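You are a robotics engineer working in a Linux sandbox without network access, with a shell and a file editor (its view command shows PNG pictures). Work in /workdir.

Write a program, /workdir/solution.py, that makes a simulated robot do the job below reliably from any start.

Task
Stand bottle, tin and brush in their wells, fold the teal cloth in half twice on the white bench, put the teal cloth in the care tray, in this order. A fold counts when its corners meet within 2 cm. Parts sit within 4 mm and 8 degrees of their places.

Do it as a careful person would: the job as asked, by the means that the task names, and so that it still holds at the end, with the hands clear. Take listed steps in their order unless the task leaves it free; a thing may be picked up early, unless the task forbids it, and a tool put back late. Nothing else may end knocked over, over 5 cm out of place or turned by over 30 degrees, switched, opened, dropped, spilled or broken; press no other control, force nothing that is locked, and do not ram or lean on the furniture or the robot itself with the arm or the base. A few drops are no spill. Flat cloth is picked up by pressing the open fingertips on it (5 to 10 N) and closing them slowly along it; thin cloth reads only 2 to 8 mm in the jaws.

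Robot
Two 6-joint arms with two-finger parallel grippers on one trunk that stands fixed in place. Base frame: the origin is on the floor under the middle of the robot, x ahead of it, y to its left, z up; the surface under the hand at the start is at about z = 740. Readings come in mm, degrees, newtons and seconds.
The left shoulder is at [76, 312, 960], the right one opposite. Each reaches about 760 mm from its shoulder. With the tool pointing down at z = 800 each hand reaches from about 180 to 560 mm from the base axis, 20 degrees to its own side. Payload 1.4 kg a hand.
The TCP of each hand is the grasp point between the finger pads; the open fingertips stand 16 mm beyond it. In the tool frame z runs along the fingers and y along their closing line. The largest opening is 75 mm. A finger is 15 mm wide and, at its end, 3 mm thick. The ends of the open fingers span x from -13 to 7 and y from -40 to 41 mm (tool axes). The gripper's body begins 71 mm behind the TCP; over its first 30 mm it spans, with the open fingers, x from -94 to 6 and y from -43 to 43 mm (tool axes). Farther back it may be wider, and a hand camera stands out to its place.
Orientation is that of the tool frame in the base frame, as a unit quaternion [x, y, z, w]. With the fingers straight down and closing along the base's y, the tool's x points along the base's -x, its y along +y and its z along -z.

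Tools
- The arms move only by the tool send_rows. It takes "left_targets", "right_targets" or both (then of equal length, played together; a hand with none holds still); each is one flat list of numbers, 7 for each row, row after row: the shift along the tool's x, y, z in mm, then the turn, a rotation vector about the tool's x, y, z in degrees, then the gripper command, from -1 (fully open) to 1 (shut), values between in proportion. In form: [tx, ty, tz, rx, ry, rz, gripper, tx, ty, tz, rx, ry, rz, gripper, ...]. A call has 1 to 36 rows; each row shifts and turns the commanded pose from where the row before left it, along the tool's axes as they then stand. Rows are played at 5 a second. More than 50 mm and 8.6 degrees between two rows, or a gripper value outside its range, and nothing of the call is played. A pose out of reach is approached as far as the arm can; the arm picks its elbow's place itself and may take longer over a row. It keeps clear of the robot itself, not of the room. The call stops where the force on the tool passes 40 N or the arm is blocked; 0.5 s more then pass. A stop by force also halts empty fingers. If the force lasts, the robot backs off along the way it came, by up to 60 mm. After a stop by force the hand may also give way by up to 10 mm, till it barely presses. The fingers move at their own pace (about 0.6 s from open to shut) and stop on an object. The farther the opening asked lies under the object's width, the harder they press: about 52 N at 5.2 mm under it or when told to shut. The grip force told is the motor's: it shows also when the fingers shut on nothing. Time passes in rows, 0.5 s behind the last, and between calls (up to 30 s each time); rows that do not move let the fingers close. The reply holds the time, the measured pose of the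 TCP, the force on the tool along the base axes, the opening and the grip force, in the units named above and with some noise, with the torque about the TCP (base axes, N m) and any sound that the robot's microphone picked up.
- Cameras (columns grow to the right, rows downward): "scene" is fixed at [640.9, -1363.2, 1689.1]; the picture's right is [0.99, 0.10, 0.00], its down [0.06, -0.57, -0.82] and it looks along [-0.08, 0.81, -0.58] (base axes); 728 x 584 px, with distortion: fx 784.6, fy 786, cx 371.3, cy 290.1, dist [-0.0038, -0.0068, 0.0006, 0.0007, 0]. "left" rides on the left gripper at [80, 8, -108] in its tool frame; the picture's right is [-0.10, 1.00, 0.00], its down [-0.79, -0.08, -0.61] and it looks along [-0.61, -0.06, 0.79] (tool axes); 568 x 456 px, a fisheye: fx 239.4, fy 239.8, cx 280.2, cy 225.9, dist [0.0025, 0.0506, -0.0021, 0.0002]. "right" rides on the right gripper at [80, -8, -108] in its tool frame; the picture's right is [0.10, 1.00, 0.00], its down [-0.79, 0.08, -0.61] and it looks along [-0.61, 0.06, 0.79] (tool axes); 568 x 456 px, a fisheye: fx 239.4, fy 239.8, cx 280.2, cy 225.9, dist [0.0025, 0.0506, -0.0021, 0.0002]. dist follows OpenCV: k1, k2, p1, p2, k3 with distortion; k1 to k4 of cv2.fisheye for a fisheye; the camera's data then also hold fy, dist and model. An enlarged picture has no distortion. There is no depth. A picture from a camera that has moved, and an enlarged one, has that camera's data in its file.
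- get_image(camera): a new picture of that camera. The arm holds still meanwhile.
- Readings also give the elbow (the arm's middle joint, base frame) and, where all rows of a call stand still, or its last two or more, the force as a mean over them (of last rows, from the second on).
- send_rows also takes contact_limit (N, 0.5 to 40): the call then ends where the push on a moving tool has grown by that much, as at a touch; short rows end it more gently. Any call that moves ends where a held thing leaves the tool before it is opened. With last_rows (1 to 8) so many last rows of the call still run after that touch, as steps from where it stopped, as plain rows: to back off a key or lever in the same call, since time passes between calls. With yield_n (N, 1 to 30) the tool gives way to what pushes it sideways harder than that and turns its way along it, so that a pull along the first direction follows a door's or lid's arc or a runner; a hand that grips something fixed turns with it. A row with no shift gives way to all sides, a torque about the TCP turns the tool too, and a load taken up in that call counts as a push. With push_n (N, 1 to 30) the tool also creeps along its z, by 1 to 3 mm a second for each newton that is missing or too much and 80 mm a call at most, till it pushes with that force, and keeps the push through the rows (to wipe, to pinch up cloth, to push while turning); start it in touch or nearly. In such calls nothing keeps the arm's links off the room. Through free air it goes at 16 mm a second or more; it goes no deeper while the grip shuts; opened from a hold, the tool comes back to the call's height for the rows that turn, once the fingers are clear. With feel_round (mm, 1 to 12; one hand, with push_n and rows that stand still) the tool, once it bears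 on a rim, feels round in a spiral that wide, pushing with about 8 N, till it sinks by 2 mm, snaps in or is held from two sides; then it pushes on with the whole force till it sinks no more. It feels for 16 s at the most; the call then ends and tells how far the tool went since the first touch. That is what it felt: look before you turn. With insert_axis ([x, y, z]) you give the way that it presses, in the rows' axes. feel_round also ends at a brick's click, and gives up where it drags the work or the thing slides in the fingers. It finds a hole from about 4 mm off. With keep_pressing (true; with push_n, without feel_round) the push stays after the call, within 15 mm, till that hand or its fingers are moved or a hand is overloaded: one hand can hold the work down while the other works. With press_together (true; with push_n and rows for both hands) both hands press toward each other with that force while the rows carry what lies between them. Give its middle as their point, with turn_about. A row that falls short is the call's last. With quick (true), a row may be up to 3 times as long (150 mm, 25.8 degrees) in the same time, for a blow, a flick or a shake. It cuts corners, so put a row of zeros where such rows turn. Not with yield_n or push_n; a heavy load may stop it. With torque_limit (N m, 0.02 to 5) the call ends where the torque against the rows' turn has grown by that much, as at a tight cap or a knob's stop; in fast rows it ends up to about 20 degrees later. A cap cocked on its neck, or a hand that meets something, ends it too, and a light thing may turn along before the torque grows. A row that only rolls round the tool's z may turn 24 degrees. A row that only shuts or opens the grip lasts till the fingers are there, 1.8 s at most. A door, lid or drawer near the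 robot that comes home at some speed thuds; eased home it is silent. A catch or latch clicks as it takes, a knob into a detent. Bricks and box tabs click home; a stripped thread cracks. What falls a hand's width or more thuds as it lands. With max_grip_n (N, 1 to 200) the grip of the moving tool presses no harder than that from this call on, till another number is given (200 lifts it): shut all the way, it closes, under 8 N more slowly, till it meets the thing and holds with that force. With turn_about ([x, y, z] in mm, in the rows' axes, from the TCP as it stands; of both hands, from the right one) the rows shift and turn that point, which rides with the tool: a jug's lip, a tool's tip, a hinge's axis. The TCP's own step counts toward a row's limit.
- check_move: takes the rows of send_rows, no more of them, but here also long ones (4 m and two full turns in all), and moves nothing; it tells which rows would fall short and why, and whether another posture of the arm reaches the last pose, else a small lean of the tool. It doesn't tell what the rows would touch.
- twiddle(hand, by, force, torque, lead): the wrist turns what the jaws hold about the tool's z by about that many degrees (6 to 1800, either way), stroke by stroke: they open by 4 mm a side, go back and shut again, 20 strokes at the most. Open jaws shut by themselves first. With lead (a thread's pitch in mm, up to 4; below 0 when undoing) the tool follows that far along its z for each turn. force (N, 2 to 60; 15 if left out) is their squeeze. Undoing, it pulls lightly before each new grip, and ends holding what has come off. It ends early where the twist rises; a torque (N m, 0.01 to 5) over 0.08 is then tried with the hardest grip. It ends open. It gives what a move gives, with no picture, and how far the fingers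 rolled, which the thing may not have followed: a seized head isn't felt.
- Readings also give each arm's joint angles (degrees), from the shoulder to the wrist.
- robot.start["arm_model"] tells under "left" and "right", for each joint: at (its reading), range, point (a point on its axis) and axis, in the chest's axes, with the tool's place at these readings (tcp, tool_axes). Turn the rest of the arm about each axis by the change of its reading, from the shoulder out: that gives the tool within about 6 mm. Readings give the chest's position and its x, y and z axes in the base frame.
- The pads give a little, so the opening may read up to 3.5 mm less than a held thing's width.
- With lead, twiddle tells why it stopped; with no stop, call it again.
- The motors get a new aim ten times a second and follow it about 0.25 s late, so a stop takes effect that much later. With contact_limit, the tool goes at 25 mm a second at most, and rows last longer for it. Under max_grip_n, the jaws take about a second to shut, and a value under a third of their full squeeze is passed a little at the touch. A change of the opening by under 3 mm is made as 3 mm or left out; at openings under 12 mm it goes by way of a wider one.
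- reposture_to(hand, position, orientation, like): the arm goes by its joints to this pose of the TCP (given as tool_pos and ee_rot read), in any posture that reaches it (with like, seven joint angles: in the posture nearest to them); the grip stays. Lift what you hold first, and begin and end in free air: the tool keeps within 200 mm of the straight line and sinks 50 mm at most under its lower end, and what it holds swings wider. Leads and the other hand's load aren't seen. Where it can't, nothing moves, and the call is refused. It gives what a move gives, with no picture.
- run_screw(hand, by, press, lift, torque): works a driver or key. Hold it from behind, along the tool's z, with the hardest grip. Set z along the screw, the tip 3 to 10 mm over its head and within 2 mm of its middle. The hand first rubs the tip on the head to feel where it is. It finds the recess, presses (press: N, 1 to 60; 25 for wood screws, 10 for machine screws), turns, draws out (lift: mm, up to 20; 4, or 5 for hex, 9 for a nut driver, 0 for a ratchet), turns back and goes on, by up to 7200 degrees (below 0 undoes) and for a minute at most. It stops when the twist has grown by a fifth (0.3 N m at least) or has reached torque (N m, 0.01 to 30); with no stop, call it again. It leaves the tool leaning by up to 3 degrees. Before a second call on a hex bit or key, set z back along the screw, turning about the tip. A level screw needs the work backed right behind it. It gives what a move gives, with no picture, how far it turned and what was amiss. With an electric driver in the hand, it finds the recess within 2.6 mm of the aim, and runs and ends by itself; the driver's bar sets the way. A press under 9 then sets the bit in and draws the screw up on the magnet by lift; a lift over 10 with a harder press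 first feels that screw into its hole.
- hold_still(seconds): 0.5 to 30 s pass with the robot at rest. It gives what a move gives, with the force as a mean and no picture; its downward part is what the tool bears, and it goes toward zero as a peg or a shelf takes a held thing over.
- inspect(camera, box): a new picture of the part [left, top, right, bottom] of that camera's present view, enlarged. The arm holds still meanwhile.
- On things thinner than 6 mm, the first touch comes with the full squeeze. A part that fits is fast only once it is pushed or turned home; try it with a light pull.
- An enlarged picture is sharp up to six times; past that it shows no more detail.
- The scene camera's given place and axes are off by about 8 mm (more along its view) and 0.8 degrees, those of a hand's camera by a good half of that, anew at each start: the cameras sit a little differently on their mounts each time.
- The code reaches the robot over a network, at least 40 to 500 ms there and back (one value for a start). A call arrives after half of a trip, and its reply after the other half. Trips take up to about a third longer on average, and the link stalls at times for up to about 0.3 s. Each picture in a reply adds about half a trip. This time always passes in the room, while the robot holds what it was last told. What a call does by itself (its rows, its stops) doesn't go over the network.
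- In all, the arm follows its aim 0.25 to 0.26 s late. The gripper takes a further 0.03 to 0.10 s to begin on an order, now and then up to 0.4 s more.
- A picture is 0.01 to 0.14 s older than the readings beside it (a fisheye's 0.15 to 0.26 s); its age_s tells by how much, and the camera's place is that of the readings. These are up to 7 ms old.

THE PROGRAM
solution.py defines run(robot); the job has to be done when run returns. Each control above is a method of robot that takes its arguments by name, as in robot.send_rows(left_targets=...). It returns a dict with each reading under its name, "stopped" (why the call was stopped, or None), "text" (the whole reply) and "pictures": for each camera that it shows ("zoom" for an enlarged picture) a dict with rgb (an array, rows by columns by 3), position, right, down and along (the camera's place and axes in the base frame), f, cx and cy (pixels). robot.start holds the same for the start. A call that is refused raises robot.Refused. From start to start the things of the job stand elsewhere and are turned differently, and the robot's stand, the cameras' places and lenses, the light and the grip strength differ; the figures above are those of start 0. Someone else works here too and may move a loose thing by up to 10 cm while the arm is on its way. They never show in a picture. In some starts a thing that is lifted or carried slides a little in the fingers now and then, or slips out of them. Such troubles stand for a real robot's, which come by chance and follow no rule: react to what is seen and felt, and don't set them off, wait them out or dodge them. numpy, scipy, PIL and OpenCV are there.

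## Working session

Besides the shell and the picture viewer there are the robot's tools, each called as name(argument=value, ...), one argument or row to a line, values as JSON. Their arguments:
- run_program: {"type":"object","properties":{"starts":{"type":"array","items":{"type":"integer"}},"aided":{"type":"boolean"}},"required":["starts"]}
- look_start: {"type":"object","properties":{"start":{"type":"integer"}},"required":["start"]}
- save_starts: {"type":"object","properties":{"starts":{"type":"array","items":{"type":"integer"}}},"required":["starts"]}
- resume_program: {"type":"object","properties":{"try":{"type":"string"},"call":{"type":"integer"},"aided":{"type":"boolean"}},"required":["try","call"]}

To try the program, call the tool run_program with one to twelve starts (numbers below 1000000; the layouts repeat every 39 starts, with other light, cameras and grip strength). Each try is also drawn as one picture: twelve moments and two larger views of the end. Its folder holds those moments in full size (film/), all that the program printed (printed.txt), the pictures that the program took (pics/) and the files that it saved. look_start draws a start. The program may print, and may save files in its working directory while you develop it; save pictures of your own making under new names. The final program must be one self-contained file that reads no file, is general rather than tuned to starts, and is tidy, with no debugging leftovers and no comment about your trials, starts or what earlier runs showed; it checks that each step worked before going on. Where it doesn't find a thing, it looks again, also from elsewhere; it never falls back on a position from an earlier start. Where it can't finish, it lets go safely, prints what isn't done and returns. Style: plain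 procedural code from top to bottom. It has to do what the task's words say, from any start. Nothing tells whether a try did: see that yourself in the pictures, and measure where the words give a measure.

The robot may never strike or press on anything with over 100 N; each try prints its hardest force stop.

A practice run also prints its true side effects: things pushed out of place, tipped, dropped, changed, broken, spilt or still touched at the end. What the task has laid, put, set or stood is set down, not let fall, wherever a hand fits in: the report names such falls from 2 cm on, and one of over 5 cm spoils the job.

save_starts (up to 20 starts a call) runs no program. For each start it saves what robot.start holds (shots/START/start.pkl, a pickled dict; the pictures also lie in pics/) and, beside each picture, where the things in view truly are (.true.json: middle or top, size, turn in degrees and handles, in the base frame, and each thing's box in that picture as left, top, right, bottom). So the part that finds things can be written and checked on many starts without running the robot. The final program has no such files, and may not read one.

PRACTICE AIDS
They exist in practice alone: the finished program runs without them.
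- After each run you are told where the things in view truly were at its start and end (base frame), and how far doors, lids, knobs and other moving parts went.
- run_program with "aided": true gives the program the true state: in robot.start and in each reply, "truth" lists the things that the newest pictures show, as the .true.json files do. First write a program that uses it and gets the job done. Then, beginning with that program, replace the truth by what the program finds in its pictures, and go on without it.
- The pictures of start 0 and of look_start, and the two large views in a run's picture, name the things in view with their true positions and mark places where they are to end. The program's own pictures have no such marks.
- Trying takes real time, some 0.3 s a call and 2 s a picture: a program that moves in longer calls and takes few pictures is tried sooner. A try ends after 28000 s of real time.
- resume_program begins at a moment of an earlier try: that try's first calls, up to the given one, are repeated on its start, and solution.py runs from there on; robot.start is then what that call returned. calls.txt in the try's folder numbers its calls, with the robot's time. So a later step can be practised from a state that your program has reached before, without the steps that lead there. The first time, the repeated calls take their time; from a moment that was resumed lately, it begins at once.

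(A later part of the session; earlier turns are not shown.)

```bash
cd /workdir; cat src/f_cloth.py; cat dev/m15.py; cat dev/m14.py; cat dev/m10.py
```

```text
# ---------------------------------------------------------------- measuring the cloth

def outline_in(cam):
    """The points of the cloth's outline that lie against bare bench, and their inward normals."""
    rim, ok = cloth_rim(cam)
    if len(rim) and 'hand' not in cam:
        for name, pose in S['things'].items():
            ok &= sample(cv2.dilate(covers(cam, name, pose), np.ones((15, 15))), project(cam, rim)) == 0
    return rim[ok], np.cross(UP, rim_tangents(rim))[ok]


def edge_line(outline, guess, inward, half, depth=40.0):
    """The straight edge across from guess, as a point on it and its inward normal; None where it doesn't show."""
    points, normals = outline
    side = np.cross(inward, UP)
    a, d = (points - guess) @ side, (points - guess) @ inward
    near = (np.abs(a) < half) & (np.abs(d) < depth) & (normals @ inward > 0.85)
    if near.sum() < max(4, half / 5):
        return None
    fit = least_squares(lambda x: np.r_[x[0] + x[1] * a[near] - d[near], 8 * x[1]], [np.median(d[near]), 0.0], loss=robust(near.sum())).x
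    return at(guess + fit[0] * inward, CLOTH_LEVEL), unit(inward - fit[1] * side)


def crossing(a, b):
    return at(np.linalg.solve([a[1][:2], b[1][:2]], [a[0] @ a[1], b[0] @ b[1]]), CLOTH_LEVEL)


def corner_near(outline, guess, one, other, half):
    """The corner near guess between the edges that have these inward normals, or None."""
    corner = None
    for half, depth in ((half, 40.0), (11.0, 10.0)):
        lines = [edge_line(outline, guess + b * (half + 1), a, half, depth) for a, b in ((one, other), (other, one))]
        if None in lines:
            break
        corner = guess = crossing(*lines)
    return corner


def spot_cloth(robot, rank):
    """Takes the hands out of the way and looks at the cloth. Gives the enlarged picture, or None."""
    park(robot, SIDES, around(S['corners'].mean(0), 200), rank)
    rim = cloth_rim(picture(robot, 'scene'))[0]
    return zoom_on(robot, 'scene', rim, 25.0) if len(rim) > 100 else None


def measure_cloth(robot):
    """Finds the corners (near left, near right, far right, far left) of the cloth as it lies. Gives whether it did."""
    for rank in range(3):
        cam = spot_cloth(robot, rank)
        if cam is None:
            continue
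        rim, outline = cloth_rim(cam)[0], outline_in(cam)
        yaw = wrap(cv2.minAreaRect(rim[:, :2].astype(np.float32))[2], 90)
        lines, unseen = [], 0
        for inward in (along(yaw + a) for a in (0, 90, 180, 270)):
            side = np.cross(inward, UP)
            guess = inward * np.percentile(rim @ inward, 3) + side * (np.min(rim @ side) + np.ptp(rim @ side) / 2)
            lines.append(edge_line(outline, guess, inward, np.ptp(rim @ side) / 2 - 15, 25.0))
            if lines[-1] is None:
                lines[-1], unseen = (guess, inward), unseen + 1
        rough = [crossing(lines[k - 1], lines[k]) for k in range(4)]
        fine = [corner_near(outline, rough[k], lines[k - 1][1], lines[k][1], 25.0) for k in range(4)]
        S['corners'] = np.array([a if b is None else b for a, b in zip(rough, fine)])
        log_cloth('measured', unseen, cam)  #DEV
        if unseen <= 1 or np.ptp(rim, axis=0).max() < 280:
            return True
    return False


def cloth_axes():
    """The directions of the cloth's sides: away from the robot, and to the left."""
    c = S['corners']
    yaw = heading(c[2] + c[3] - c[0] - c[1] + np.cross(c[0] + c[3] - c[1] - c[2], UP))
    return along(yaw), along(yaw + 90)


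def has_size(wide, deep, within):
    return np.abs(side_lengths(S['corners']) - CLOTH_SIDE * np.array([wide, deep, wide, deep])).max() < within


def bench_edge():
    """How far ahead the bench begins, by the scene camera's last view."""
    cam, nearest = S['scene_view'], min(S['tray'][0] - TRAY_HALF[0], S['corners'][:, 0].min())
    steps = np.arange(nearest - 130, nearest + 12, 2.0)
    grid = np.stack(np.meshgrid(steps, S['tray'][1] + np.arange(-200, 560, 20.0), [BENCH]), -1)[:, :, 0]
    rise = np.median(gaussian_filter1d(sample(colours(cam).mean(2), project(cam, grid)), 1.5, axis=1, order=1), axis=0)
    return steps[np.argmax(rise)] if rise.max() > 0.025 else nearest


# ---------------------------------------------------------------- handling the cloth

def squeeze(side):
    return S['last'][side + '_grasp_force']


def has_cloth(side):
    return width(side) > 0.5


def plies(side):
    """About how many layers of cloth the jaws hold."""
    return width(side) / (1.5 - 0.009 * squeeze(side))


def fingertips(side):
    p, R = where(side)
    return p + 16 * R[:, 2]


def tips_at(point, yaw, pitch=0.0, tilt=0.0):
    """The hand's pose with the lowest corners of its fingers at point."""
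    R = tool(yaw, pitch, tilt)
    return point - R @ [np.clip(2.0 * pitch, -7.0, 6.5) - 1.0, 0.0, 16.0], R


def pitch_for(side, point, yaw, tilt=0.0):
    """The least pitch with which the fingertips reach a point, else the one that comes nearest to it."""
    best = -np.inf, 0
    for pitch in sorted(range(-20, 47, 2), key=abs):
        pose = tips_at(point, yaw, pitch, tilt)
        room = room_at(side, pose)
        best = max(best, (min(room, joints_for(side, *reading_for(side, pose))[0][2] - 43) if room > 0 else room - 50, pitch))
        if best[0] >= 3:
            break
    return best[1]


def reach_to(side, point, yaw, tilt=0.0):
    return tips_at(point, yaw, pitch_for(side, point, yaw, tilt), tilt)


def angles_of(R):
    """Yaw, tilt and pitch of a hand with these axes."""
    yaw = wrap(heading(R[:, 1]) - 90)
    return yaw, np.degrees(np.arcsin(R[2, 1])), np.degrees(np.arcsin(R[:, 2] @ along(yaw)))


def carry(robot, tracks, step=16.0, opening=None):
    """Takes the fingertips through their points, each with a yaw and perhaps a tilt, the hands pitched no more than their reach asks."""
    rows, first = {}, {}
    for s in tracks:
        p, R = true_pose(s, S['aim'][s])
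        yaw, tilt, first[s] = angles_of(R)
        rows[s] = [np.r_[p - tips_at(np.zeros(3), yaw, first[s], tilt)[0], yaw, tilt]]
    for there in zip(*tracks.values()):
        there = {s: np.r_[(*point, 0.0)][:5] for s, point in zip(tracks, there)}
        n = int(max(max(norm((there[s] - rows[s][-1])[:3]) / step, norm((there[s] - rows[s][-1])[3:]) / 4) for s in tracks)) + 1
        for s in tracks:
            rows[s] += list(np.linspace(rows[s][-1], there[s], n + 1)[1:])
    goals = {}
    for s in tracks:
        need = np.array([first[s]] + [pitch_for(s, row[:3], *row[3:]) for row in rows[s][1:]])
        ease = 3.0 * np.abs(np.subtract.outer(*[np.arange(len(need))] * 2))
        pitches = np.maximum(need - ease, 0).max(1) + np.minimum(need + ease, 0).min(1)
        goals[s] = [tips_at(row[:3], row[3], pitch, row[4]) for row, pitch in zip(rows[s][1:], pitches[1:])]
    move(robot, goals, step=45.0, turn=8.0, opening=opening)
    return {s: poses[-1] for s, poses in goals.items()}


def press(robot, poses, opening, push):
    """Brings the fingertips down on the cloth."""
    set_grip(robot, poses, opening)
    above = {s: raised(pose, 4) for s, pose in poses.items()}
    move(robot, above, step=15)
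    settle(robot, above, 0.7, 3)
    wait(robot, poses, 7, push_n=push)


def lift_off(robot, sides, by):
    """Raises hands that have pressed on something."""
    low = {s: reading(s)[0][2] for s in sides}
    for rise in (24, 12, 12, 12, 12):
        down = {s: rise * UP for s in sides if reading(s)[0][2] < low[s] + 6}
        if down:
            nudge(robot, down, step=8)
    take_up(sides)
    return carry(robot, {s: [(at(fingertips(s), BENCH + by), *angles_of(where(s)[1])[:2])] for s in sides})


def pinch(robot, edges, opening, push, tilt, gap=4.0):
    """Presses the fingertips down astride the cloth's edge and closes them along it, the inner one staying where it pins the layers.

    Edges gives for each hand a point of the edge, its inward normal and the hand's yaw."""
    poses = {s: reach_to(s, p + inward * (opening / 2 - gap), yaw, tilt * np.sign(along(yaw + 90) @ inward)) for s, (p, inward, yaw) in edges.items()}
    press(robot, poses, opening, push)
    log('pressed', [(np.round(where(s)[0] - poses[s][0], 1), np.round(vec_of(poses[s][1].T @ where(s)[1]), 1)) for s in edges])  #DEV
    steps = [*np.linspace(opening, 12, int((opening - 12) / 3.3) + 1)[1:], 0.0]
    play(robot, {s: [(S['aim'][s][0] + inward * ((opening - max(w, 3)) / 2 + 0.15 * k), S['aim'][s][1], grip_for(w))
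                     for k, w in enumerate(steps, 1)] for s, (_, inward, _) in edges.items()}, push_n=push)
    for _ in range(2):
        if any(width(s) > 10.5 for s in edges):
            set_grip(robot, edges, 0, 1, push_n=push)
    log('PINCH', [(width(s), squeeze(s), round(plies(s), 1)) for s in edges], [round((fingertips(s) - e[0]) @ e[1], 1) for s, e in edges.items()])  #DEV


def hover(robot, edges, opening):
    """Takes the hands to a little over the edges that they are to pinch."""
    set_grip(robot, edges, 75)
    go_to(robot, {s: reach_to(s, p + inward * (opening / 2 - 4) + 45 * UP, yaw) for s, (p, inward, yaw) in edges.items()})
    wait(robot, edges)


def slide(robot, shift):
    """Presses on the cloth's leading part and slides it over the bench."""
    middle = S['corners'].mean(0)
    options = [(s, middle + unit(shift) * lead + [-back, 0, 0]) for lead in (125, 90, 50, 0) for back in (0, 25, 50) for s in SIDES]
    side, point = min(options, key=lambda o: max(10, *(abs(pitch_for(o[0], o[1] + d, 0)) for d in (0, shift))))
    pitch = max(pitch_for(side, point + d, 0) for d in (0, shift))
    pose = tips_at(point, 0, pitch)
    go_to(robot, {side: reach_to(side, point + 45 * UP, 0)})
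    press(robot, {side: pose}, 50, 5)
    nudge(robot, {side: shift}, step=12, push_n=5)
    lift_off(robot, [side], 60)


def lay_ready(robot):
    """Slides the open cloth clear of the tray and the bench's edge, to where both hands reach it. Gives whether it lies open."""
    for attempt in range(4):
        if not measure_cloth(robot) or not has_size(1, 1, 25):
            return False
        c = S['corners']
        S['bench_edge'] = bench_edge()
        S['work'] = np.array([max(470, S['bench_edge'] + 178), max(130, S['tray'][1] + TRAY_HALF[1] + 215), BENCH])
        shift = np.array([max(max(255, S['bench_edge'] + 25) - c[:2, 0].min(), 0), S['work'][1] - c[:, 1].mean(), 0])
        log('work', S['bench_edge'], S['work'], 'shift', shift)  #DEV
        if attempt == 3 or (shift[0] < 10 and abs(shift[1]) < 25):
            return True
        slide(robot, shift + 8 * unit(shift))


def first_fold(robot):
    """Lays the near corners on the far ones with both hands."""
    opening, inset = 40.0, 10.0
    ahead, left = cloth_axes()
    yaws = {s: heading(ahead) - 90 * SIGN[s] for s in SIDES}
    corners = dict(zip(SIDES, S['corners']))
    hover(robot, {s: (corners[s] - SIGN[s] * inset * left, ahead, yaws[s]) for s in SIDES}, opening)
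    for s in SIDES:
        seen = corner_near(outline_in(picture(robot, s)), corners[s], ahead, -SIGN[s] * left, 22.0)
        log('corner', s, None if seen is None else seen - corners[s])  #DEV
        if seen is None:
            return False
        corners[s] = seen
    pinch(robot, {s: (corners[s] - SIGN[s] * inset * left, ahead, yaws[s]) for s in SIDES}, opening, 9, 1.5)
    half = norm(fingertips('left') - fingertips('right')) / 2 - 1
    lift_off(robot, SIDES, 30)
    start = (fingertips('left') + fingertips('right')) / 2
    end = S['work'] + [-250, 0, 120]
    end[0] = min(end[0], start[0] - 10) if start[0] > 235 else end[0]
    carry(robot, {s: [(p + [0, SIGN[s] * half, 0], -90 * SIGN[s]) for p in (at((start + end) / 2, BENCH + 80), end)] for s in SIDES})
    dev_grips(robot, SIDES)  #DEV
    far = {s: at(end + [255, SIGN[s] * CLOTH_SIDE / 2, 0], CLOTH_LEVEL) for s in SIDES}
    outline = outline_in(zoom_on(robot, 'scene', np.array(list(far.values())), 100.0))
    far = {s: corner_near(outline, far[s], along(180), along(-90 * SIGN[s]), 35.0) for s in SIDES}
    log_cloth('dragged', far)  #DEV
    if any(p is None for p in far.values()):
        return False

    def way(points):
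        left = unit(far['left'] - far['right'])
        ahead, middle = np.cross(left, UP), at(far['left'] + far['right'], 2 * BENCH) / 2
        return {s: [(middle + (a - opening + 3 - 4 * SIGN[s]) * ahead + SIGN[s] * half * left + h * UP, heading(ahead) - 90 * SIGN[s]) for a, h in points] for s in SIDES}
    carry(robot, way([(-155, 136), (-85, 104), (-29, 52)]))
    for s in SIDES:
        seen = corner_near(outline_in(picture(robot, s)), far[s], along(180), along(-90 * SIGN[s]), 18.0)
        log('far corner', s, None if seen is None else seen - far[s])  #DEV
        far[s] = seen if seen is not None and norm(seen - far[s]) < 25 else far[s]
    log_cloth('near the end', far)  #DEV
    settle(robot, carry(robot, way([(-4, 16), (0, 7)])), 1.5, 2)
    log('release', [fingertips(s) for s in SIDES], [width(s) for s in SIDES])  #DEV
    set_grip(robot, SIDES, 24)
    carry(robot, way([(opening + 2, 9), (opening + 2, 55)]), 6.0)
    dev_grips(robot, SIDES)  #DEV
    return True


def second_fold(robot, across=80.0, opening=46.0):
    """Lays the right end of the folded cloth on its left end."""
    side = 'left'
    ahead, left = cloth_axes()
    yaw, c = heading(ahead), S['corners']
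    point = c[2] - across * ahead
    hover(robot, {side: (point, left, yaw)}, opening)
    line = edge_line(outline_in(picture(robot, side)), point, left, 20.0)
    log('edge', None if line is None else line[0] - point)  #DEV
    if line is None:
        return False
    pinch(robot, {side: (line[0], left, yaw)}, opening, 10, 2.5)
    lift_off(robot, [side], 25)
    passes_bottle = well_of('bottle')[0][0] < c[2][0] + 35
    drag = max(c[3][1] - max(185, S['tray'][1] + TRAY_HALF[1] + (320 if passes_bottle else 230)), 10)
    end = at(c[3] - across * ahead - drag * left, BENCH)
    carry(robot, {side: [(end - 290 * left + 45 * UP, yaw), (end - 260 * left + 70 * UP, yaw)]})
    dev_grips(robot, [side])  #DEV
    carry(robot, {side: [(end - (155 + opening - 10) * left + 80 * UP, yaw)]})
    cam = picture(robot, side)
    corner = corner_near(outline_in(cam), end + across * ahead, -ahead, -left, 30.0)
    line = edge_line(outline_in(cam), end, -left, 70.0)
    log_cloth('dragged2', corner, line, end + across * ahead)  #DEV
    if corner is not None and line is not None:
        corner = on_level(cam, project(cam, corner), BENCH + 9)
        left = -line[1]
        ahead = np.cross(left, UP)
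        end, yaw = at(corner - across * ahead, BENCH), heading(ahead)
    settle(robot, carry(robot, {side: [(end + (a - opening + 10) * left + h * UP, yaw) for a, h in ((-85, 65), (-29, 40), (-4, 19), (0, 11))]}), 1.5, 2)
    log('release', fingertips(side), width(side))  #DEV
    snap(robot, end - 86 * left, 130)  #DEV
    set_grip(robot, [side], 24)
    carry(robot, {side: [(end + 8 * left + 12 * UP, yaw), (end + 8 * left + 60 * UP, yaw)]}, 6.0)
    dev_top(robot, side, end - 60 * left, yaw)  #DEV
    return True


def stow_cloth(robot, opening=37.0, gap=9.0, push=13, tilt=5):
    """Draws the folded cloth by its last crease over the tray's wall into the tray."""
    side = 'right'
    ahead, left = cloth_axes()
    yaw, c = heading(ahead), S['corners']
    point = (c[1] + c[2]) / 2
    hover(robot, {side: (point, left, yaw)}, opening)
    line = edge_line(outline_in(picture(robot, side)), point, left, 20.0)
    log('edge', None if line is None else line[0] - point)  #DEV
    if line is None:
        return False
    pinch(robot, {side: (line[0], left, yaw)}, opening, push, tilt, gap)
    lift_off(robot, [side], 20)
    goal, turn = in_tray(S['tray'], [-34, 0, 4]), S['tray'][2]
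    back = along(turn + 90)
    start = fingertips(side)
    run = (start - goal) @ back - TRAY_HALF[1]
    points = [start - 0.15 * run * back, goal + (TRAY_HALF[1] + 0.4 * run) * back + 40 * UP, goal + (TRAY_HALF[1] + 10) * back + 62 * UP,
              goal + 40 * back + 65 * UP, goal - 72 * back + 50 * UP, goal - 72 * back + 12 * UP]
    carry(robot, {side: [(p, turn) for p in points]}, 14.0)
    snap(robot, goal, 140)  #DEV
    set_grip(robot, [side], 24)
    carry(robot, {side: [(at(fingertips(side), BENCH + 90), turn)]})
    return True


def stow_cloth(robot, opening=37.0, gap=9.0, push=13, tilt=8.5, lean=55):
    side = 'right'
    ahead, left = cloth_axes()
    yaw, c = heading(ahead), S['corners']
    point = (c[1] + c[2]) / 2
    hover(robot, {side: (point, left, yaw)}, opening)
    line = edge_line(outline_in(picture(robot, side)), point, left, 20.0)
    dev_rel(robot, 'hover')
    pinch(robot, {side: (line[0], left, yaw)}, opening, push, tilt, gap)
    dev_rel(robot, 'pinched %.1f' % plies(side))
    lift_off(robot, [side], 8)
    dev_rel(robot, 'lifted')
    goal, turn = in_tray(S['tray'], [-34, 0, 4]), S['tray'][2]
    back = along(turn + 90)
    start = at(fingertips(side), BENCH)
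    run = (start - goal) @ back - TRAY_HALF[1]
    points = [(start - 20 * back + 14 * UP, lean), (goal + (TRAY_HALF[1] + 0.4 * run) * back + 40 * UP, lean), (goal + (TRAY_HALF[1] + 10) * back + 55 * UP, lean),
              (goal + 40 * back + 55 * UP, lean), (goal - 20 * back + 50 * UP, lean), (goal - 58 * back + 40 * UP, lean), (goal - 58 * back + 14 * UP, 30)]
    for i, (p, t) in enumerate(points):
        carry(robot, {side: [(p, turn, t)]}, 14.0)
        dev_rel(robot, f'p{i}')
    set_grip(robot, [side], 24)
    dev_rel(robot, 'opened')
    carry(robot, {side: [(at(fingertips(side), BENCH + 90) - 20 * back, turn)]})
    dev_rel(robot, 'up')
    return True


def run(robot):
    try:
        resumed(robot)
        S['corners'] = np.array([[335, 274, 741], [317, 55, 741], [492, 46, 741], [497, 225, 741.]])
        measure_cloth(robot) and stow_cloth(robot)
    finally:
        finish_dev()


def run(robot):
    import os, re
    n = int(re.search(r'start(\d+)', os.getcwd()).group(1)); k = n // 39; j = [9, 22, 31, 35].index(n % 39)
    try:
        begin(robot)
        assert get_bearings(robot)
        log_cloth('surveyed')
        DEV['R'], DEV['inset'] = k % 3, (10, 32)[j % 2]
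        par = [(46, 6, 13, 7, 80), (46, 6, 13, 11, 110), (54, 6, 13, 8, 110), (40, 6, 13, 9, 80)][(k + j) % 4]
        log('PAR', DEV['R'], DEV['inset'], par)
        ok = lay_ready(robot) and first_fold(robot) and measure_cloth(robot)
        ok = ok and second_fold(robot) and measure_cloth(robot) and stow_cloth(robot, *par)
        set_grip(robot, SIDES, 75)
        cam = spot_cloth(robot, 0); log_cloth('end', cam)
    finally:
        finish_dev()


def run(robot):
    try:
        begin(robot)
        assert get_bearings(robot)
        for name in WELLS:
            find_thing(robot, name)
        for name in WELLS:
            say(name, stand_in_well(robot, name), S['last']['t'])
        park(robot, SIDES)
        find_tray(robot)
        snap(robot, at(S['tray'], BENCH), 170)
    finally:
        finish_dev()
```

```bash
cd /workdir; cat src/c_see.py src/d_survey.py
```

```text
# ---------------------------------------------------------------- cameras and edges

def axes_of(cam):
    return np.array([cam['right'], cam['down'], cam['along']])


def placed(cam, position, axes):
    return {**cam, 'position': position, 'right': axes[0], 'down': axes[1], 'along': axes[2]}


def moved(cam, x):
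    """The camera shifted by x[:3] and turned by x[3:6]."""
    return placed(cam, cam['position'] + x[:3], axes_of(cam) @ rotv(x[3:6]).T)


def project(cam, points):
    d = (np.asarray(points, float) - cam['position']) @ axes_of(cam).T
    if cam.get('model') == 'fisheye':
        rho = np.maximum(norm(d[..., :2]), 1e-9)
        t = np.arctan2(rho, d[..., 2])
        xy = d[..., :2] * (t * np.polyval([*cam['dist'][::-1], 1], t * t) / rho)[..., None]
    else:
        xy = d[..., :2] / np.maximum(d[..., 2:], 1.0)
        if cam.get('dist') is not None:
            k1, k2, p1, p2, k3 = cam['dist']
            x, y = np.clip(xy[..., 0], -1, 1), np.clip(xy[..., 1], -1, 1)
            r2 = x * x + y * y
            g = r2 * (k1 + r2 * (k2 + r2 * k3))
            xy = xy + np.stack([x * g + 2 * p1 * x * y + p2 * (r2 + 2 * x * x), y * g + p1 * (r2 + 2 * y * y) + 2 * p2 * x * y], -1)
    return xy * [cam['f'], cam.get('fy', cam['f'])] + [cam['cx'], cam['cy']]


def rays(cam, uv):
    xy = (np.asarray(uv, float) - [cam['cx'], cam['cy']]) / [cam['f'], cam.get('fy', cam['f'])]
    if cam.get('model') == 'fisheye':
        rho = np.maximum(norm(xy), 1e-9)
        t = rho
        for _ in range(12):
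            t = (t + rho / np.polyval([*cam['dist'][::-1], 1], t * t)) / 2
        d = np.concatenate([xy * (np.sin(t) / rho)[..., None], np.cos(t)[..., None]], -1)
    else:
        if cam.get('dist') is not None:
            xy = cv2.undistortPoints(xy.reshape(-1, 1, 2), np.eye(3), np.asarray(cam['dist'], float)).reshape(xy.shape)
        d = np.concatenate([xy, np.ones_like(xy[..., :1])], -1)
    return unit(d @ axes_of(cam))


def on_level(cam, uv, z):
    d = rays(cam, uv)
    return cam['position'] + d * ((z - cam['position'][2]) / np.minimum(d[..., 2:], -0.02))


def in_view(cam, uv, margin=4):
    h, w = cam['rgb'].shape[:2]
    ok = (uv[..., 0] > margin) & (uv[..., 0] < w - 1 - margin) & (uv[..., 1] > margin) & (uv[..., 1] < h - 1 - margin)
    return ok & (norm(uv - [cam['cx'], cam['cy']]) < 272) if cam.get('model') == 'fisheye' else ok


def sample(image, uv):
    uv = np.asarray(uv, np.float32)
    flat = uv.ndim == 2
    uv = uv[:, None] if flat else uv
    out = cv2.remap(image, uv[..., 0].copy(), uv[..., 1].copy(), cv2.INTER_LINEAR)
    return out[:, 0] if flat else out


def level_grid(centre, half, res):
    """Points on the level of centre; columns run along x and rows along y."""
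    gx, gy = np.meshgrid(np.arange(-half[0], half[0] + res / 2, res), np.arange(-half[1], half[1] + res / 2, res))
    return np.stack([gx, gy, 0 * gx], -1) + centre


def white_of(cam):
    """The colour of the bench in a picture."""
    if 'white' not in cam:
        some = cv2.GaussianBlur(cam['rgb'], (0, 0), 0.8)[::4, ::4].reshape(-1, 3).astype(np.float32)
        pale = some[some.min(1) > 0.68 * some.max(1)]
        pale = pale if len(pale) > 50 else some
        light = pale.sum(1)
        cam['white'] = np.maximum(np.median(pale[(light >= np.percentile(light, 85)) & (light <= np.percentile(light, 98))], 0), 1)
    return cam['white']


def colours(cam):
    """The picture with the white of the bench scaled to one."""
    if 'colours' not in cam:
        cam['colours'] = cv2.GaussianBlur(cam['rgb'].astype(np.float32), (0, 0), 0.8) / white_of(cam)
    return cam['colours']


def tealness(c):
    r, g, b = c[..., 0], c[..., 1], c[..., 2]
    return np.minimum(g - r, 2 * (g - b) + 0.4 * g) / (g + 0.1)


def steepest(cam, image, uv, n, reach, either=False):
    """Looks from pixels along their normals for the steepest rise of image. Gives the pixels found and the rises."""
    steps = np.arange(-reach - 3, reach + 3.1, 0.5)
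    rise = 2 * gaussian_filter1d(sample(image, uv[:, None] + steps[None, :, None] * n[:, None]), 2, axis=1, order=1)
    rise = np.abs(rise) if either else rise
    k, i = np.argmax(rise[:, 6:-6], 1) + 6, np.arange(len(uv))
    a, b, c = rise[i, k - 1], rise[i, k], rise[i, k + 1]
    hits = uv + (steps[k] + 0.25 * np.clip((a - c) / np.minimum(a - 2 * b + c, -1e-9), -1, 1))[:, None] * n
    return hits, b * (in_view(cam, hits) & (b >= a) & (b >= c))


def edge_search(cam, image, points, tangents, inward, reach):
    """Looks across a model's edges for the steepest rise of image inward. Gives pixels, their normals and the rises."""
    uv = project(cam, points)
    t = unit(project(cam, points + tangents) - uv)
    n = np.stack([-t[:, 1], t[:, 0]], -1)
    n *= np.where(np.sum((project(cam, points + inward) - uv) * n, 1) < 0, -1, 1)[:, None]
    hits, rise = steepest(cam, image, uv, n, reach)
    return hits, n, rise


def rounded_box(hx, hy, r, step):
    """Points round a level rectangle with round corners, and their inward normals."""
    points, inward = [], []
    for k, (sx, sy) in enumerate([(1, 1), (-1, 1), (-1, -1), (1, -1)]):
        centre = np.array([sx * (hx - r), sy * (hy - r), 0.0])
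        for a in np.linspace(0, 90, max(2, int(1.6 * r / step)), endpoint=False):
            points.append(centre + r * along(90 * k + a))
            inward.append(-along(90 * k + a))
        for s in np.arange(0, 2 * ((hy if k % 2 else hx) - r), step):
            points.append(centre + r * along(90 * k + 90) + s * along(90 * k + 180))
            inward.append(-along(90 * k + 90))
    return np.array(points), np.array(inward)


def as_mounted(side, cam, pose, errors):
    """The hand's camera where it truly is, from where it is told to be with the hand reading pose."""
    p, R = true_pose(side, pose, errors)
    turn = R @ pose[1].T
    return placed(cam, p + turn @ (cam['position'] - pose[0]) + R @ errors[10:13], axes_of(cam) @ (rotv(R @ errors[13:16]) @ turn).T)


def picture(robot, name, box=None):
    """A new picture of a camera, or of a part of its view, with the camera where it truly is."""
    if box is None:
        told = note(robot.get_image(camera=name))['pictures'][name]
    else:
        told = note(robot.inspect(camera=name, box=box))['pictures']['zoom']
    told = {k: np.asarray(v, float) if k in ('position', 'right', 'down', 'along') else v for k, v in told.items()}
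    if name == 'scene':
        cam = moved(told, S.get('scene_error', np.zeros(6)))
    else:
        cam = as_mounted(name, told, reading(name), S['errors'][name])
        cam.update(side=name, reading=reading(name), hand=where(name), opening=width(name))
    cam['told'] = {k: v for k, v in told.items() if k != 'rgb'}
    if box is None:
        S[name + '_view'] = cam
    elif name != 'scene':
        cam['white'] = white_of(S[name + '_view'])
    log_picture(name, cam)  #DEV
    return cam


def close_up(robot, name, points):
    """An enlarged picture that takes in these points."""
    cam = S[name + '_view']
    if name != 'scene':
        cam = as_mounted(name, cam['told'], cam['reading'], S['errors'][name])
        p, R = true_pose(name, S[name + '_view']['reading'])
        points = (np.asarray(points) - where(name)[0]) @ where(name)[1] @ R.T + p
    h, w = S[name + '_view']['rgb'].shape[:2]
    uv = project(cam, points)
    low = np.clip(uv.min(0) - 4, 0, [w - 41, h - 41])
    high = np.clip(uv.max(0) + 4, low + 40, [w - 1, h - 1])
    return picture(robot, name, [int(low[0]), int(low[1]), int(high[0]), int(high[1])])


def around(centre, half, height=0.0):
    return np.array([[sx * half, sy * half, z] for sx in (-1, 1) for sy in (-1, 1) for z in (0, height)]) + centre


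# ---------------------------------------------------------------- the cloth and the tray in pictures

CLOTH_SIDE = 343.0
CLOTH_LEVEL = BENCH + 1.5
TRAY_HALF = (145.0, 111.0)
TRAY_FLOOR = BENCH + 4.0
# For each well: its middle along and across the tray, its rim's height over the bench, its outer half sizes and corner radius.
WELLS = {'bottle': (110.0, 81.5, 24.0, 25.0, 25.0, 25.0),
         'tin': (110.0, 23.5, 17.0, 29.0, 29.0, 29.0),
         'brush': (110.0, -58.0, 18.0, 19.4, 44.4, 2.5)}


def in_tray(tray, points):
    """Points given along, across and over the tray (x, y, yaw), in the base frame."""
    return np.asarray(points, float) @ rotv([0, 0, tray[2]]).T + at(tray, BENCH)


def tray_edges():
    """Points on the tray's top edge and on the wells' rims, their inward normals, and which belong to rims."""
    points, inward = rounded_box(*TRAY_HALF, 12.0, 5.0)
    parts = [(points + 23.0 * UP, inward, np.zeros(len(points), bool))]
    for x, y, z, hx, hy, r in WELLS.values():
        points, inward = rounded_box(hx, hy, r, 3.0)
        parts.append((points + [x, y, z], inward, np.ones(len(points), bool)))
    return [np.concatenate(column) for column in zip(*parts)]


def tray_hits(cam, tray, reach, rims=True):
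    """The tray's edges as found in a picture: model points, pixels and normals."""
    local, inward, rim = tray_edges()
    points, inward = in_tray(tray, local), inward @ rotv([0, 0, tray[2]]).T
    tangents = np.cross(inward, UP)
    light = colours(cam).mean(2)
    hits, n, rise = edge_search(cam, -light, points, tangents, inward, reach)
    ok = ~rim & (rise > 0.04) & (np.sum(unit(cam['position'] - points) * inward, 1) > 0.1)
    ok &= (sample(light, hits - 3 * n) > 0.5) & (sample(light, hits + 3 * n) < 0.7)
    if rims:
        rim_hits, rim_n, rise = edge_search(cam, light, points, tangents, inward, reach)
        hits[rim], n[rim] = rim_hits[rim], rim_n[rim]
        ok |= rim & (rise > 0.012) & (sample(light, rim_hits + 3 * rim_n) < 0.8)
    ok &= ~behind_hand(cam, hits)
    return local[ok], hits[ok], n[ok], rim[ok]


def spot_tray(cam):
    """The tray as the grey rectangle with bench all round it: x, y and yaw, or None."""
    res = 4.0
    grid = level_grid(np.array([520.0, 0.0, BENCH + 14]), (480, 760), res)
    c = sample(colours(cam), project(cam, grid))
    light, teal = c.mean(2), tealness(c) > 0.2
    grey = (light > 0.08) & (light < 0.62) & (np.ptp(c, axis=2) < 0.45 * c.max(2)) & ~teal
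    bench = (light > 0.62) | teal
    patch = level_grid(np.zeros(3), (220, 220), res)
    best = (0.0, None)
    for yaw in range(-90, 90, 5):
        d = np.max(np.abs(patch @ rotv([0, 0, yaw]))[..., :2] - TRAY_HALF, axis=2)
        inside, ring = (d < -4).astype(np.float32), ((d > 6) & (d < 34)).astype(np.float32)
        score = cv2.filter2D(grey.astype(np.float32), -1, inside / inside.sum(), borderType=cv2.BORDER_CONSTANT)
        score *= cv2.filter2D(bench.astype(np.float32), -1, ring / ring.sum(), borderType=cv2.BORDER_CONSTANT)
        k = np.unravel_index(np.argmax(score), score.shape)
        if score[k] > best[0]:
            best = score[k], np.array([*grid[k][:2], yaw])
    return best[1] if best[0] > 0.5 else None


def fit_tray(cam, tray, reaches):
    """The tray's place fitted to its edges, and how many points on the wells' rims agree with it."""
    start, agree = np.array(tray, float), 0
    for reach in reaches:
        local, hits, n, rim = tray_hits(cam, tray, reach, rims=reach < 6)
        if len(local) < 20:
            return tray, 0
        fit = least_squares(lambda x: np.r_[np.sum((project(cam, in_tray(x, local)) - hits) * n, 1), (x - start) / 20],
                            tray, loss='cauchy', f_scale=max(0.7, reach / 5))
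        tray, agree = fit.x, int(np.sum(rim & (np.abs(fit.fun[:-3]) < 1.5)))
    return tray, agree


def cloth_mask(cam):
    """The largest teal patch of a picture."""
    mask = cv2.morphologyEx((tealness(colours(cam)) > 0.22).astype(np.uint8), cv2.MORPH_OPEN, np.ones((3, 3)))
    count, labels, stats, _ = cv2.connectedComponentsWithStats(mask)
    return labels == 1 + np.argmax(stats[1:, cv2.CC_STAT_AREA]) if count > 1 else mask > 0


def cloth_rim(cam, step=2.0):
    """Evenly spaced points counterclockwise round the cloth as seen, and which of them lie against bare bench."""
    contours = cv2.findContours(cloth_mask(cam).astype(np.uint8), cv2.RETR_EXTERNAL, cv2.CHAIN_APPROX_NONE)[0]
    if not contours or max(len(c) for c in contours) < 60:
        return np.zeros((0, 3)), np.zeros(0, bool)
    uv = gaussian_filter1d(max(contours, key=len)[:, 0].astype(float), 1.2, axis=0, mode='wrap')
    points = on_level(cam, uv, CLOTH_LEVEL)
    if cv2.contourArea(points[:, :2].astype(np.float32), True) < 0:
        points = points[::-1]
    run = np.r_[0, np.cumsum(norm(np.diff(points, axis=0)))]
    marks = np.linspace(0, run[-1], int(np.clip(run[-1] / step, 20, 3000)), endpoint=False)
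    points = np.stack([np.interp(marks, run, points[:, i]) for i in range(3)], -1)
    hits, n, ok = cloth_hits(cam, points, rim_tangents(points), 3)
    return np.where(ok[:, None], on_level(cam, hits, CLOTH_LEVEL), points), ok


def rim_tangents(points):
    return unit(np.roll(points, -2, 0) - np.roll(points, 2, 0))


def cloth_hits(cam, points, tangents, reach):
    c = colours(cam)
    hits, n, rise = edge_search(cam, -c[..., 0], points, tangents, np.cross(UP, tangents), reach)
    inner, outer = sample(c, hits + 4 * n), sample(c, hits - 4 * n)
    return hits, n, (rise > 0.03) & (tealness(inner) > 0.2) & (tealness(outer) < 0.12) & (outer[:, 0] > 0.42)


def rim_corner(points, ok, toward):
    """The cloth's corner that stands out most in this direction, and whether both its edges are in plain view."""
    k = int(np.argmax(points @ toward))
    lines, seen = [], True
    for sense in (-1, 1):
        span = (k + sense * np.arange(2, 11)) % len(points)
        mid = points[span, :2].mean(0)
        normal = np.linalg.svd(points[span, :2] - mid)[2][1]
        lines.append([*normal, normal @ mid])
        seen &= bool(ok[span].mean() > 0.6)
    lines = np.array(lines)
    if abs(np.linalg.det(lines[:, :2])) > 0.5:
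        corner = at(np.linalg.solve(lines[:, :2], lines[:, 2]), CLOTH_LEVEL)
        if norm(corner - points[k]) < 6:
            return corner, seen
    return points[k], False


def rim_corners(points, ok):
    """The four corners (near left, near right, far right, far left) and which of them are in plain view."""
    yaw = wrap(cv2.minAreaRect(points[:, :2].astype(np.float32))[2], 90)
    found = [rim_corner(points, ok, along(yaw + a)) for a in (135, -135, -45, 45)]
    return np.array([f[0] for f in found]), np.array([f[1] for f in found])


def side_lengths(corners):
    return norm(corners - np.roll(corners, -1, 0))


def hides(side, pose, points):
    """How far the arm keeps off the scene camera's lines of sight to these points."""
    eye = S['scene_view']['position']
    joints = np.vstack([links(side, joints_for(side, *pose)[0]), pose[0]])
    body = np.concatenate([np.linspace(a, b, 6) for a, b in zip(joints, joints[1:])]) - eye
    return norm(np.cross(body[:, None], unit(points - eye)[None])).min() - 60


def park_pose(side, points, rank=0):
    """A pose high over the near edge of the bench at which the arm hides the least of these points, or the next best."""
    poses = [(at(arm_base(side) + r * along(-SIGN[side] * a), 1000.0), tool(-SIGN[side] * a))
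             for r in (190, 260) for a in ((0, -25, 25) if side == 'left' else (0, -25, -50, -75, 25))]
    poses.sort(key=lambda pose: 0.01 * (abs(pose[0][1] - arm_base(side)[1]) - pose[0][0]) - min(hides(side, pose, points), 30))
    return poses[rank]


def bench_points(half=(240, 480), step=60.0):
    return level_grid(np.array([520.0, 30.0, BENCH]), half, step).reshape(-1, 3)


def park(robot, sides, points=None, rank=0):
    poses = {s: park_pose(s, bench_points() if points is None else points, rank) for s in sides}
    ways = {s: [over(s, where(s)), pose] if where(s)[0][2] < SAFE - 15 else [pose] for s, pose in poses.items()
            if row_count(where(s), pose, 20.0, 10.0) > 1}
    if ways:
        travel(robot, ways)


def survey(robot):
    """Finds the tray and the open cloth, and rights the scene camera by their sizes. Gives whether it did."""
    cam = picture(robot, 'scene')
    rim, ok = cloth_rim(cam)
    if len(rim) < 300:
        return False
    cloth_cam = close_up(robot, 'scene', np.r_[rim + [15, 15, 0], rim - [15, 15, 0]])
    corners, seen = rim_corners(*cloth_rim(cloth_cam))
    whole = seen & np.roll(seen, -1)
    if not whole.any() or np.abs(side_lengths(corners) - CLOTH_SIDE).max() > 50:
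        return False
    corner_pixels = project(cloth_cam, corners)

    def cloth_misfit(x):
        lengths = side_lengths(on_level(moved(cloth_cam['told'], x), corner_pixels, CLOTH_LEVEL))
        return np.r_[whole * (lengths - CLOTH_SIDE) / 1.2, x[:3] / 8, x[3:6] / 0.5]
    x = least_squares(cloth_misfit, np.zeros(6), loss='soft_l1').x
    S['scene_view'] = moved({**cam, **cam['told']}, x)
    tray = spot_tray(S['scene_view'])
    if tray is None:
        return False
    tray_cam = close_up(robot, 'scene', around(at(tray, BENCH), 180, 24))
    fits = [fit_tray(moved({**tray_cam, **tray_cam['told']}, x), tray + [0, 0, turn], (40, 24, 12, 8, 5, 3)) for turn in (0, 90, 180, -90)]
    tray, agree = max(fits, key=lambda f: f[1])
    if agree < 30:
        return False
    x = np.r_[x, tray]
    for reach in (5, 3):
        local, hits, n, _ = tray_hits(moved({**tray_cam, **tray_cam['told']}, x), x[6:], reach)
        x = least_squares(lambda x: np.r_[cloth_misfit(x), np.sum((project(moved(tray_cam['told'], x), in_tray(x[6:], local)) - hits) * n, 1) / 2],
                          x, loss='soft_l1').x
    log('survey', agree, x, cloth_misfit(x)[:4])  #DEV
    S['scene_error'], S['tray'] = x[:6], np.array([*x[6:8], wrap(x[8])])
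    S['scene_view'] = moved({**cam, **cam['told']}, x)
    rim, ok = cloth_rim(moved({**cloth_cam, **cloth_cam['told']}, x))
    S['corners'] = rim_corners(rim, ok)[0]
    ok &= cKDTree(S['corners']).query(rim)[0] > 7
    S['outline'] = rim[ok], rim_tangents(rim)[ok]
    return True


# ---------------------------------------------------------------- fitting the errors of the arms

FINGERTIPS = np.array([[5.5, -39.15, 16.0], [5.5, 40.35, 16.0]])


def finger_points(opening):
    """Corner points of each finger in the tool frame."""
    shape = np.array([[6, 0, 16], [6, 3.5, 16], [-9, 0, 16], [-9, 3.5, 16], [7, 0, 0], [7, 9, 0], [-20, 0, -2], [-20, 9, -2],
                      [7, 0, -58], [7, 27, -52], [-62, 0, -58], [-62, 27, -52]], float)
    return [(shape + [0, opening / 2, 0]) * [1, sense, 1] for sense in (-1, 1)]


def hand_mask(cam):
    """The part of a hand's picture that the hand itself may cover."""
    if 'hand_mask' not in cam:
        mask = np.zeros(cam['rgb'].shape[:2], np.uint8)
        p, R = cam['hand']
        body = np.array([[x, y, z] for x in (-94, 7) for y in (-46, 46) for z in (-58, -100)], float)
        for part in (*finger_points(cam['opening']), body):
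            edges = (part[:, None, None] + (part[None, :, None] - part[:, None, None]) * np.linspace(0, 1, 6)[:, None]).reshape(-1, 3)
            edges = edges[(edges @ R.T + p - cam['position']) @ cam['along'] > 10]
            cv2.fillConvexPoly(mask, cv2.convexHull(np.round(project(cam, edges @ R.T + p)).astype(np.int32)), 1)
        size = 2 * int(cam['f'] / 100) + 1
        cam['hand_mask'] = cv2.dilate(mask, np.ones((size, size)))
    return cam['hand_mask']


def behind_hand(cam, uv):
    return sample(hand_mask(cam), uv) > 0 if 'hand' in cam else np.zeros(len(uv), bool)


def spot_fingertip(cam, guess):
    """The pixel of the point of a dark finger that stands up into the picture near guess, or None."""
    uv = np.stack(np.meshgrid(np.arange(-30, 30, 0.25), np.arange(-34, 34, 0.25)), -1) + guess
    light = cv2.GaussianBlur(cam['rgb'].max(2).astype(np.float32), (0, 0), 0.6)
    patch = cv2.remap(light, uv[..., 0].astype(np.float32), uv[..., 1].astype(np.float32), cv2.INTER_CUBIC)
    dark, bright = np.percentile(patch[-30:], 8), np.median(patch[:100])
    labels = cv2.connectedComponents((patch < (dark + bright) / 2).astype(np.uint8))[1]
    if bright < 2.2 * dark or not labels[-1].any():
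        return None
    finger = labels == np.bincount(labels[-1][labels[-1] > 0]).argmax()
    top = np.nonzero(finger.any(1))[0][0]
    if not (8 < top < 225 and 18 < finger[top + 12].sum() < 34 and 42 < finger[top + 40].sum() < 60):
        return None
    return np.array([uv[top + 6][finger[top + 6], 0].mean(), uv[top, 0, 1]])


def sight(cam, rough):
    """The camera's pose from the cloth's outline and the tray in its picture, with its weight; None where they don't show."""
    points, tangents = S['outline']
    spread = np.array([25, 25, 15, 4, 4, 4.0])
    x = np.zeros(6)
    if rough:
        rim, ok = cloth_rim(cam, 8.0)
        if ok.sum() < 30:
            return None
        uv, tree = project(cam, rim[ok]), cKDTree(points)
        for scale in (25, 8, 3):
            x = least_squares(lambda x: np.r_[tree.query(on_level(moved(cam, x), uv, CLOTH_LEVEL))[0], x / spread],
                              x, loss='cauchy', f_scale=scale, x_scale=spread, diff_step=None, max_nfev=40).x
    for reach in (8, 4, 2):
        now = moved(cam, x)
        hits, n, ok = cloth_hits(now, points[::2], tangents[::2], reach)
        model, hits, n = points[::2][ok], hits[ok], n[ok]
        if reach < 8:
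            now['hand_mask'] = hand_mask(cam)
            local, more, more_n, _ = tray_hits(now, S['tray'], reach, rims=False)
            model, hits, n = np.r_[model, in_tray(S['tray'], local)], np.r_[hits, more], np.r_[n, more_n]
        if len(model) < 70:
            return None
        fit = least_squares(lambda x: np.r_[np.sum((project(moved(cam, x), model) - hits) * n, 1), x / spread],
                            x, loss='cauchy', f_scale=max(0.5, reach / 5))
        x = fit.x
    if np.median(np.abs(fit.fun[:-6])) > 0.45:
        return None
    doubt = np.linalg.inv(fit.jac.T @ fit.jac) * 1.5 + np.diag([0.9, 0.9, 0.9, 0.17, 0.17, 0.17]) ** 2
    seen = moved(cam, x)
    return seen['position'], axes_of(seen), np.linalg.inv(np.linalg.cholesky(doubt))


def learn(cam):
    """Adds what a hand's picture tells of that arm's errors and fits them anew. Gives the picture with the camera righted."""
    side = cam['side']
    if cam['opening'] > 74:
        p, R = cam['reading']
        for tip in FINGERTIPS:
            uv = spot_fingertip(cam, project(cam['told'], p + R @ tip))
            if uv is not None:
                S['tips'][side].append((tip, rays(cam['told'], uv) @ axes_of(cam['told']).T))
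    seen = sight(cam, len(S['sightings'][side]) < 3) if 'outline' in S else None
    if seen:
        S['sightings'][side].append((cam['told'], cam['reading'], *seen))

    def misfit(errors):
        out = [errors / ERROR_SPREAD]
        for told, pose, position, axes, weight in S['sightings'][side]:
            model = as_mounted(side, told, pose, errors)
            out.append(weight @ np.r_[position - model['position'], vec_of(axes.T @ axes_of(model))])
        mounted = as_mounted(side, cam['told'], cam['reading'], errors)
        p, R = true_pose(side, cam['reading'], errors)
        out += [(unit(axes_of(mounted) @ (p + R @ tip - mounted['position'])) - ray)[:2] / 0.004 for tip, ray in S['tips'][side][:12]]
        return np.concatenate(out)
    S['errors'][side] = least_squares(misfit, S['errors'][side], loss='soft_l1', f_scale=2.0, x_scale=ERROR_SPREAD, max_nfev=12).x
    righted = as_mounted(side, {**cam, **cam['told']}, cam['reading'], S['errors'][side])
    righted.pop('hand_mask', None)
    righted['hand'] = true_pose(side, cam['reading'])
    log_learn(cam, righted, seen)  #DEV
    return righted


def calibrate(robot, side):
    """Looks at the cloth from several postures of one arm. Gives whether enough of them told where the hand is."""
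    middle, s = S['corners'].mean(0), SIGN[side]
    far = at(S['tray'], 0) + [40, 40, 0] if side == 'right' else middle + [20, 230, 0]
    views = [(middle + [-110, 110 * s, 0], -25 * s, 0), (middle + [-70, -20 * s, 0], -10 * s, 30),
             (middle + [-130, 170 * s, 0], -95 * s, 0), (far, -50 * s, 15), (middle + [-120, 30 * s, 0], 45 * s, 0)]
    for place, yaw, pitch in views:
        travel(robot, {side: leaned(side, (at(place, BENCH + 175), tool(yaw, pitch)), 8)})
        wait(robot, [side])
        learn(picture(robot, side))
    return len(S['sightings'][side]) >= 3


def find_tray(robot):
    """Finds the tray anew in the scene camera's view. Gives whether it did."""
    for rank in range(3):
        park(robot, SIDES, around(at(S['tray'], BENCH), 130), rank)
        guess = S['tray']
        if rank:
            guess = spot_tray(picture(robot, 'scene'))
            if guess is None:
                continue
            guess[2] = S['tray'][2] + wrap(guess[2] - S['tray'][2], 180)
        cam = close_up(robot, 'scene', around(at(guess, BENCH), 180, 24))
        tray = fit_tray(cam, guess, (24, 12, 8, 5, 3) if rank else (12, 8, 5, 3))[0]
        local, hits, n, rim = tray_hits(cam, tray, 3)
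        fits = np.abs(np.sum((project(cam, in_tray(tray, local)) - hits) * n, 1)) < 1.5
        log('find_tray', rank, tray, np.sum(fits & ~rim), np.sum(fits & rim))  #DEV
        if np.sum(fits) > 70:
            S['tray'] = tray
            return True
    return False


def cloth_in_place(robot):
    """Whether the cloth's outline still lies where the survey saw it."""
    points, tangents = S['outline']
    return cloth_hits(close_up(robot, 'scene', points), points, tangents, 3)[2].mean() > 0.6


def get_bearings(robot):
    """Surveys the bench and fits the errors of both arms. Gives whether it did."""
    picture(robot, 'scene')
    for rank in range(4):
        park(robot, SIDES, rank=rank)
        if survey(robot):
            S['sightings'] = {s: [] for s in SIDES}
            told = []
            for side in SIDES:
                told.append(calibrate(robot, side))
                park(robot, [side], rank=rank)
            if all(told) and cloth_in_place(robot):
                return True
    return False
```

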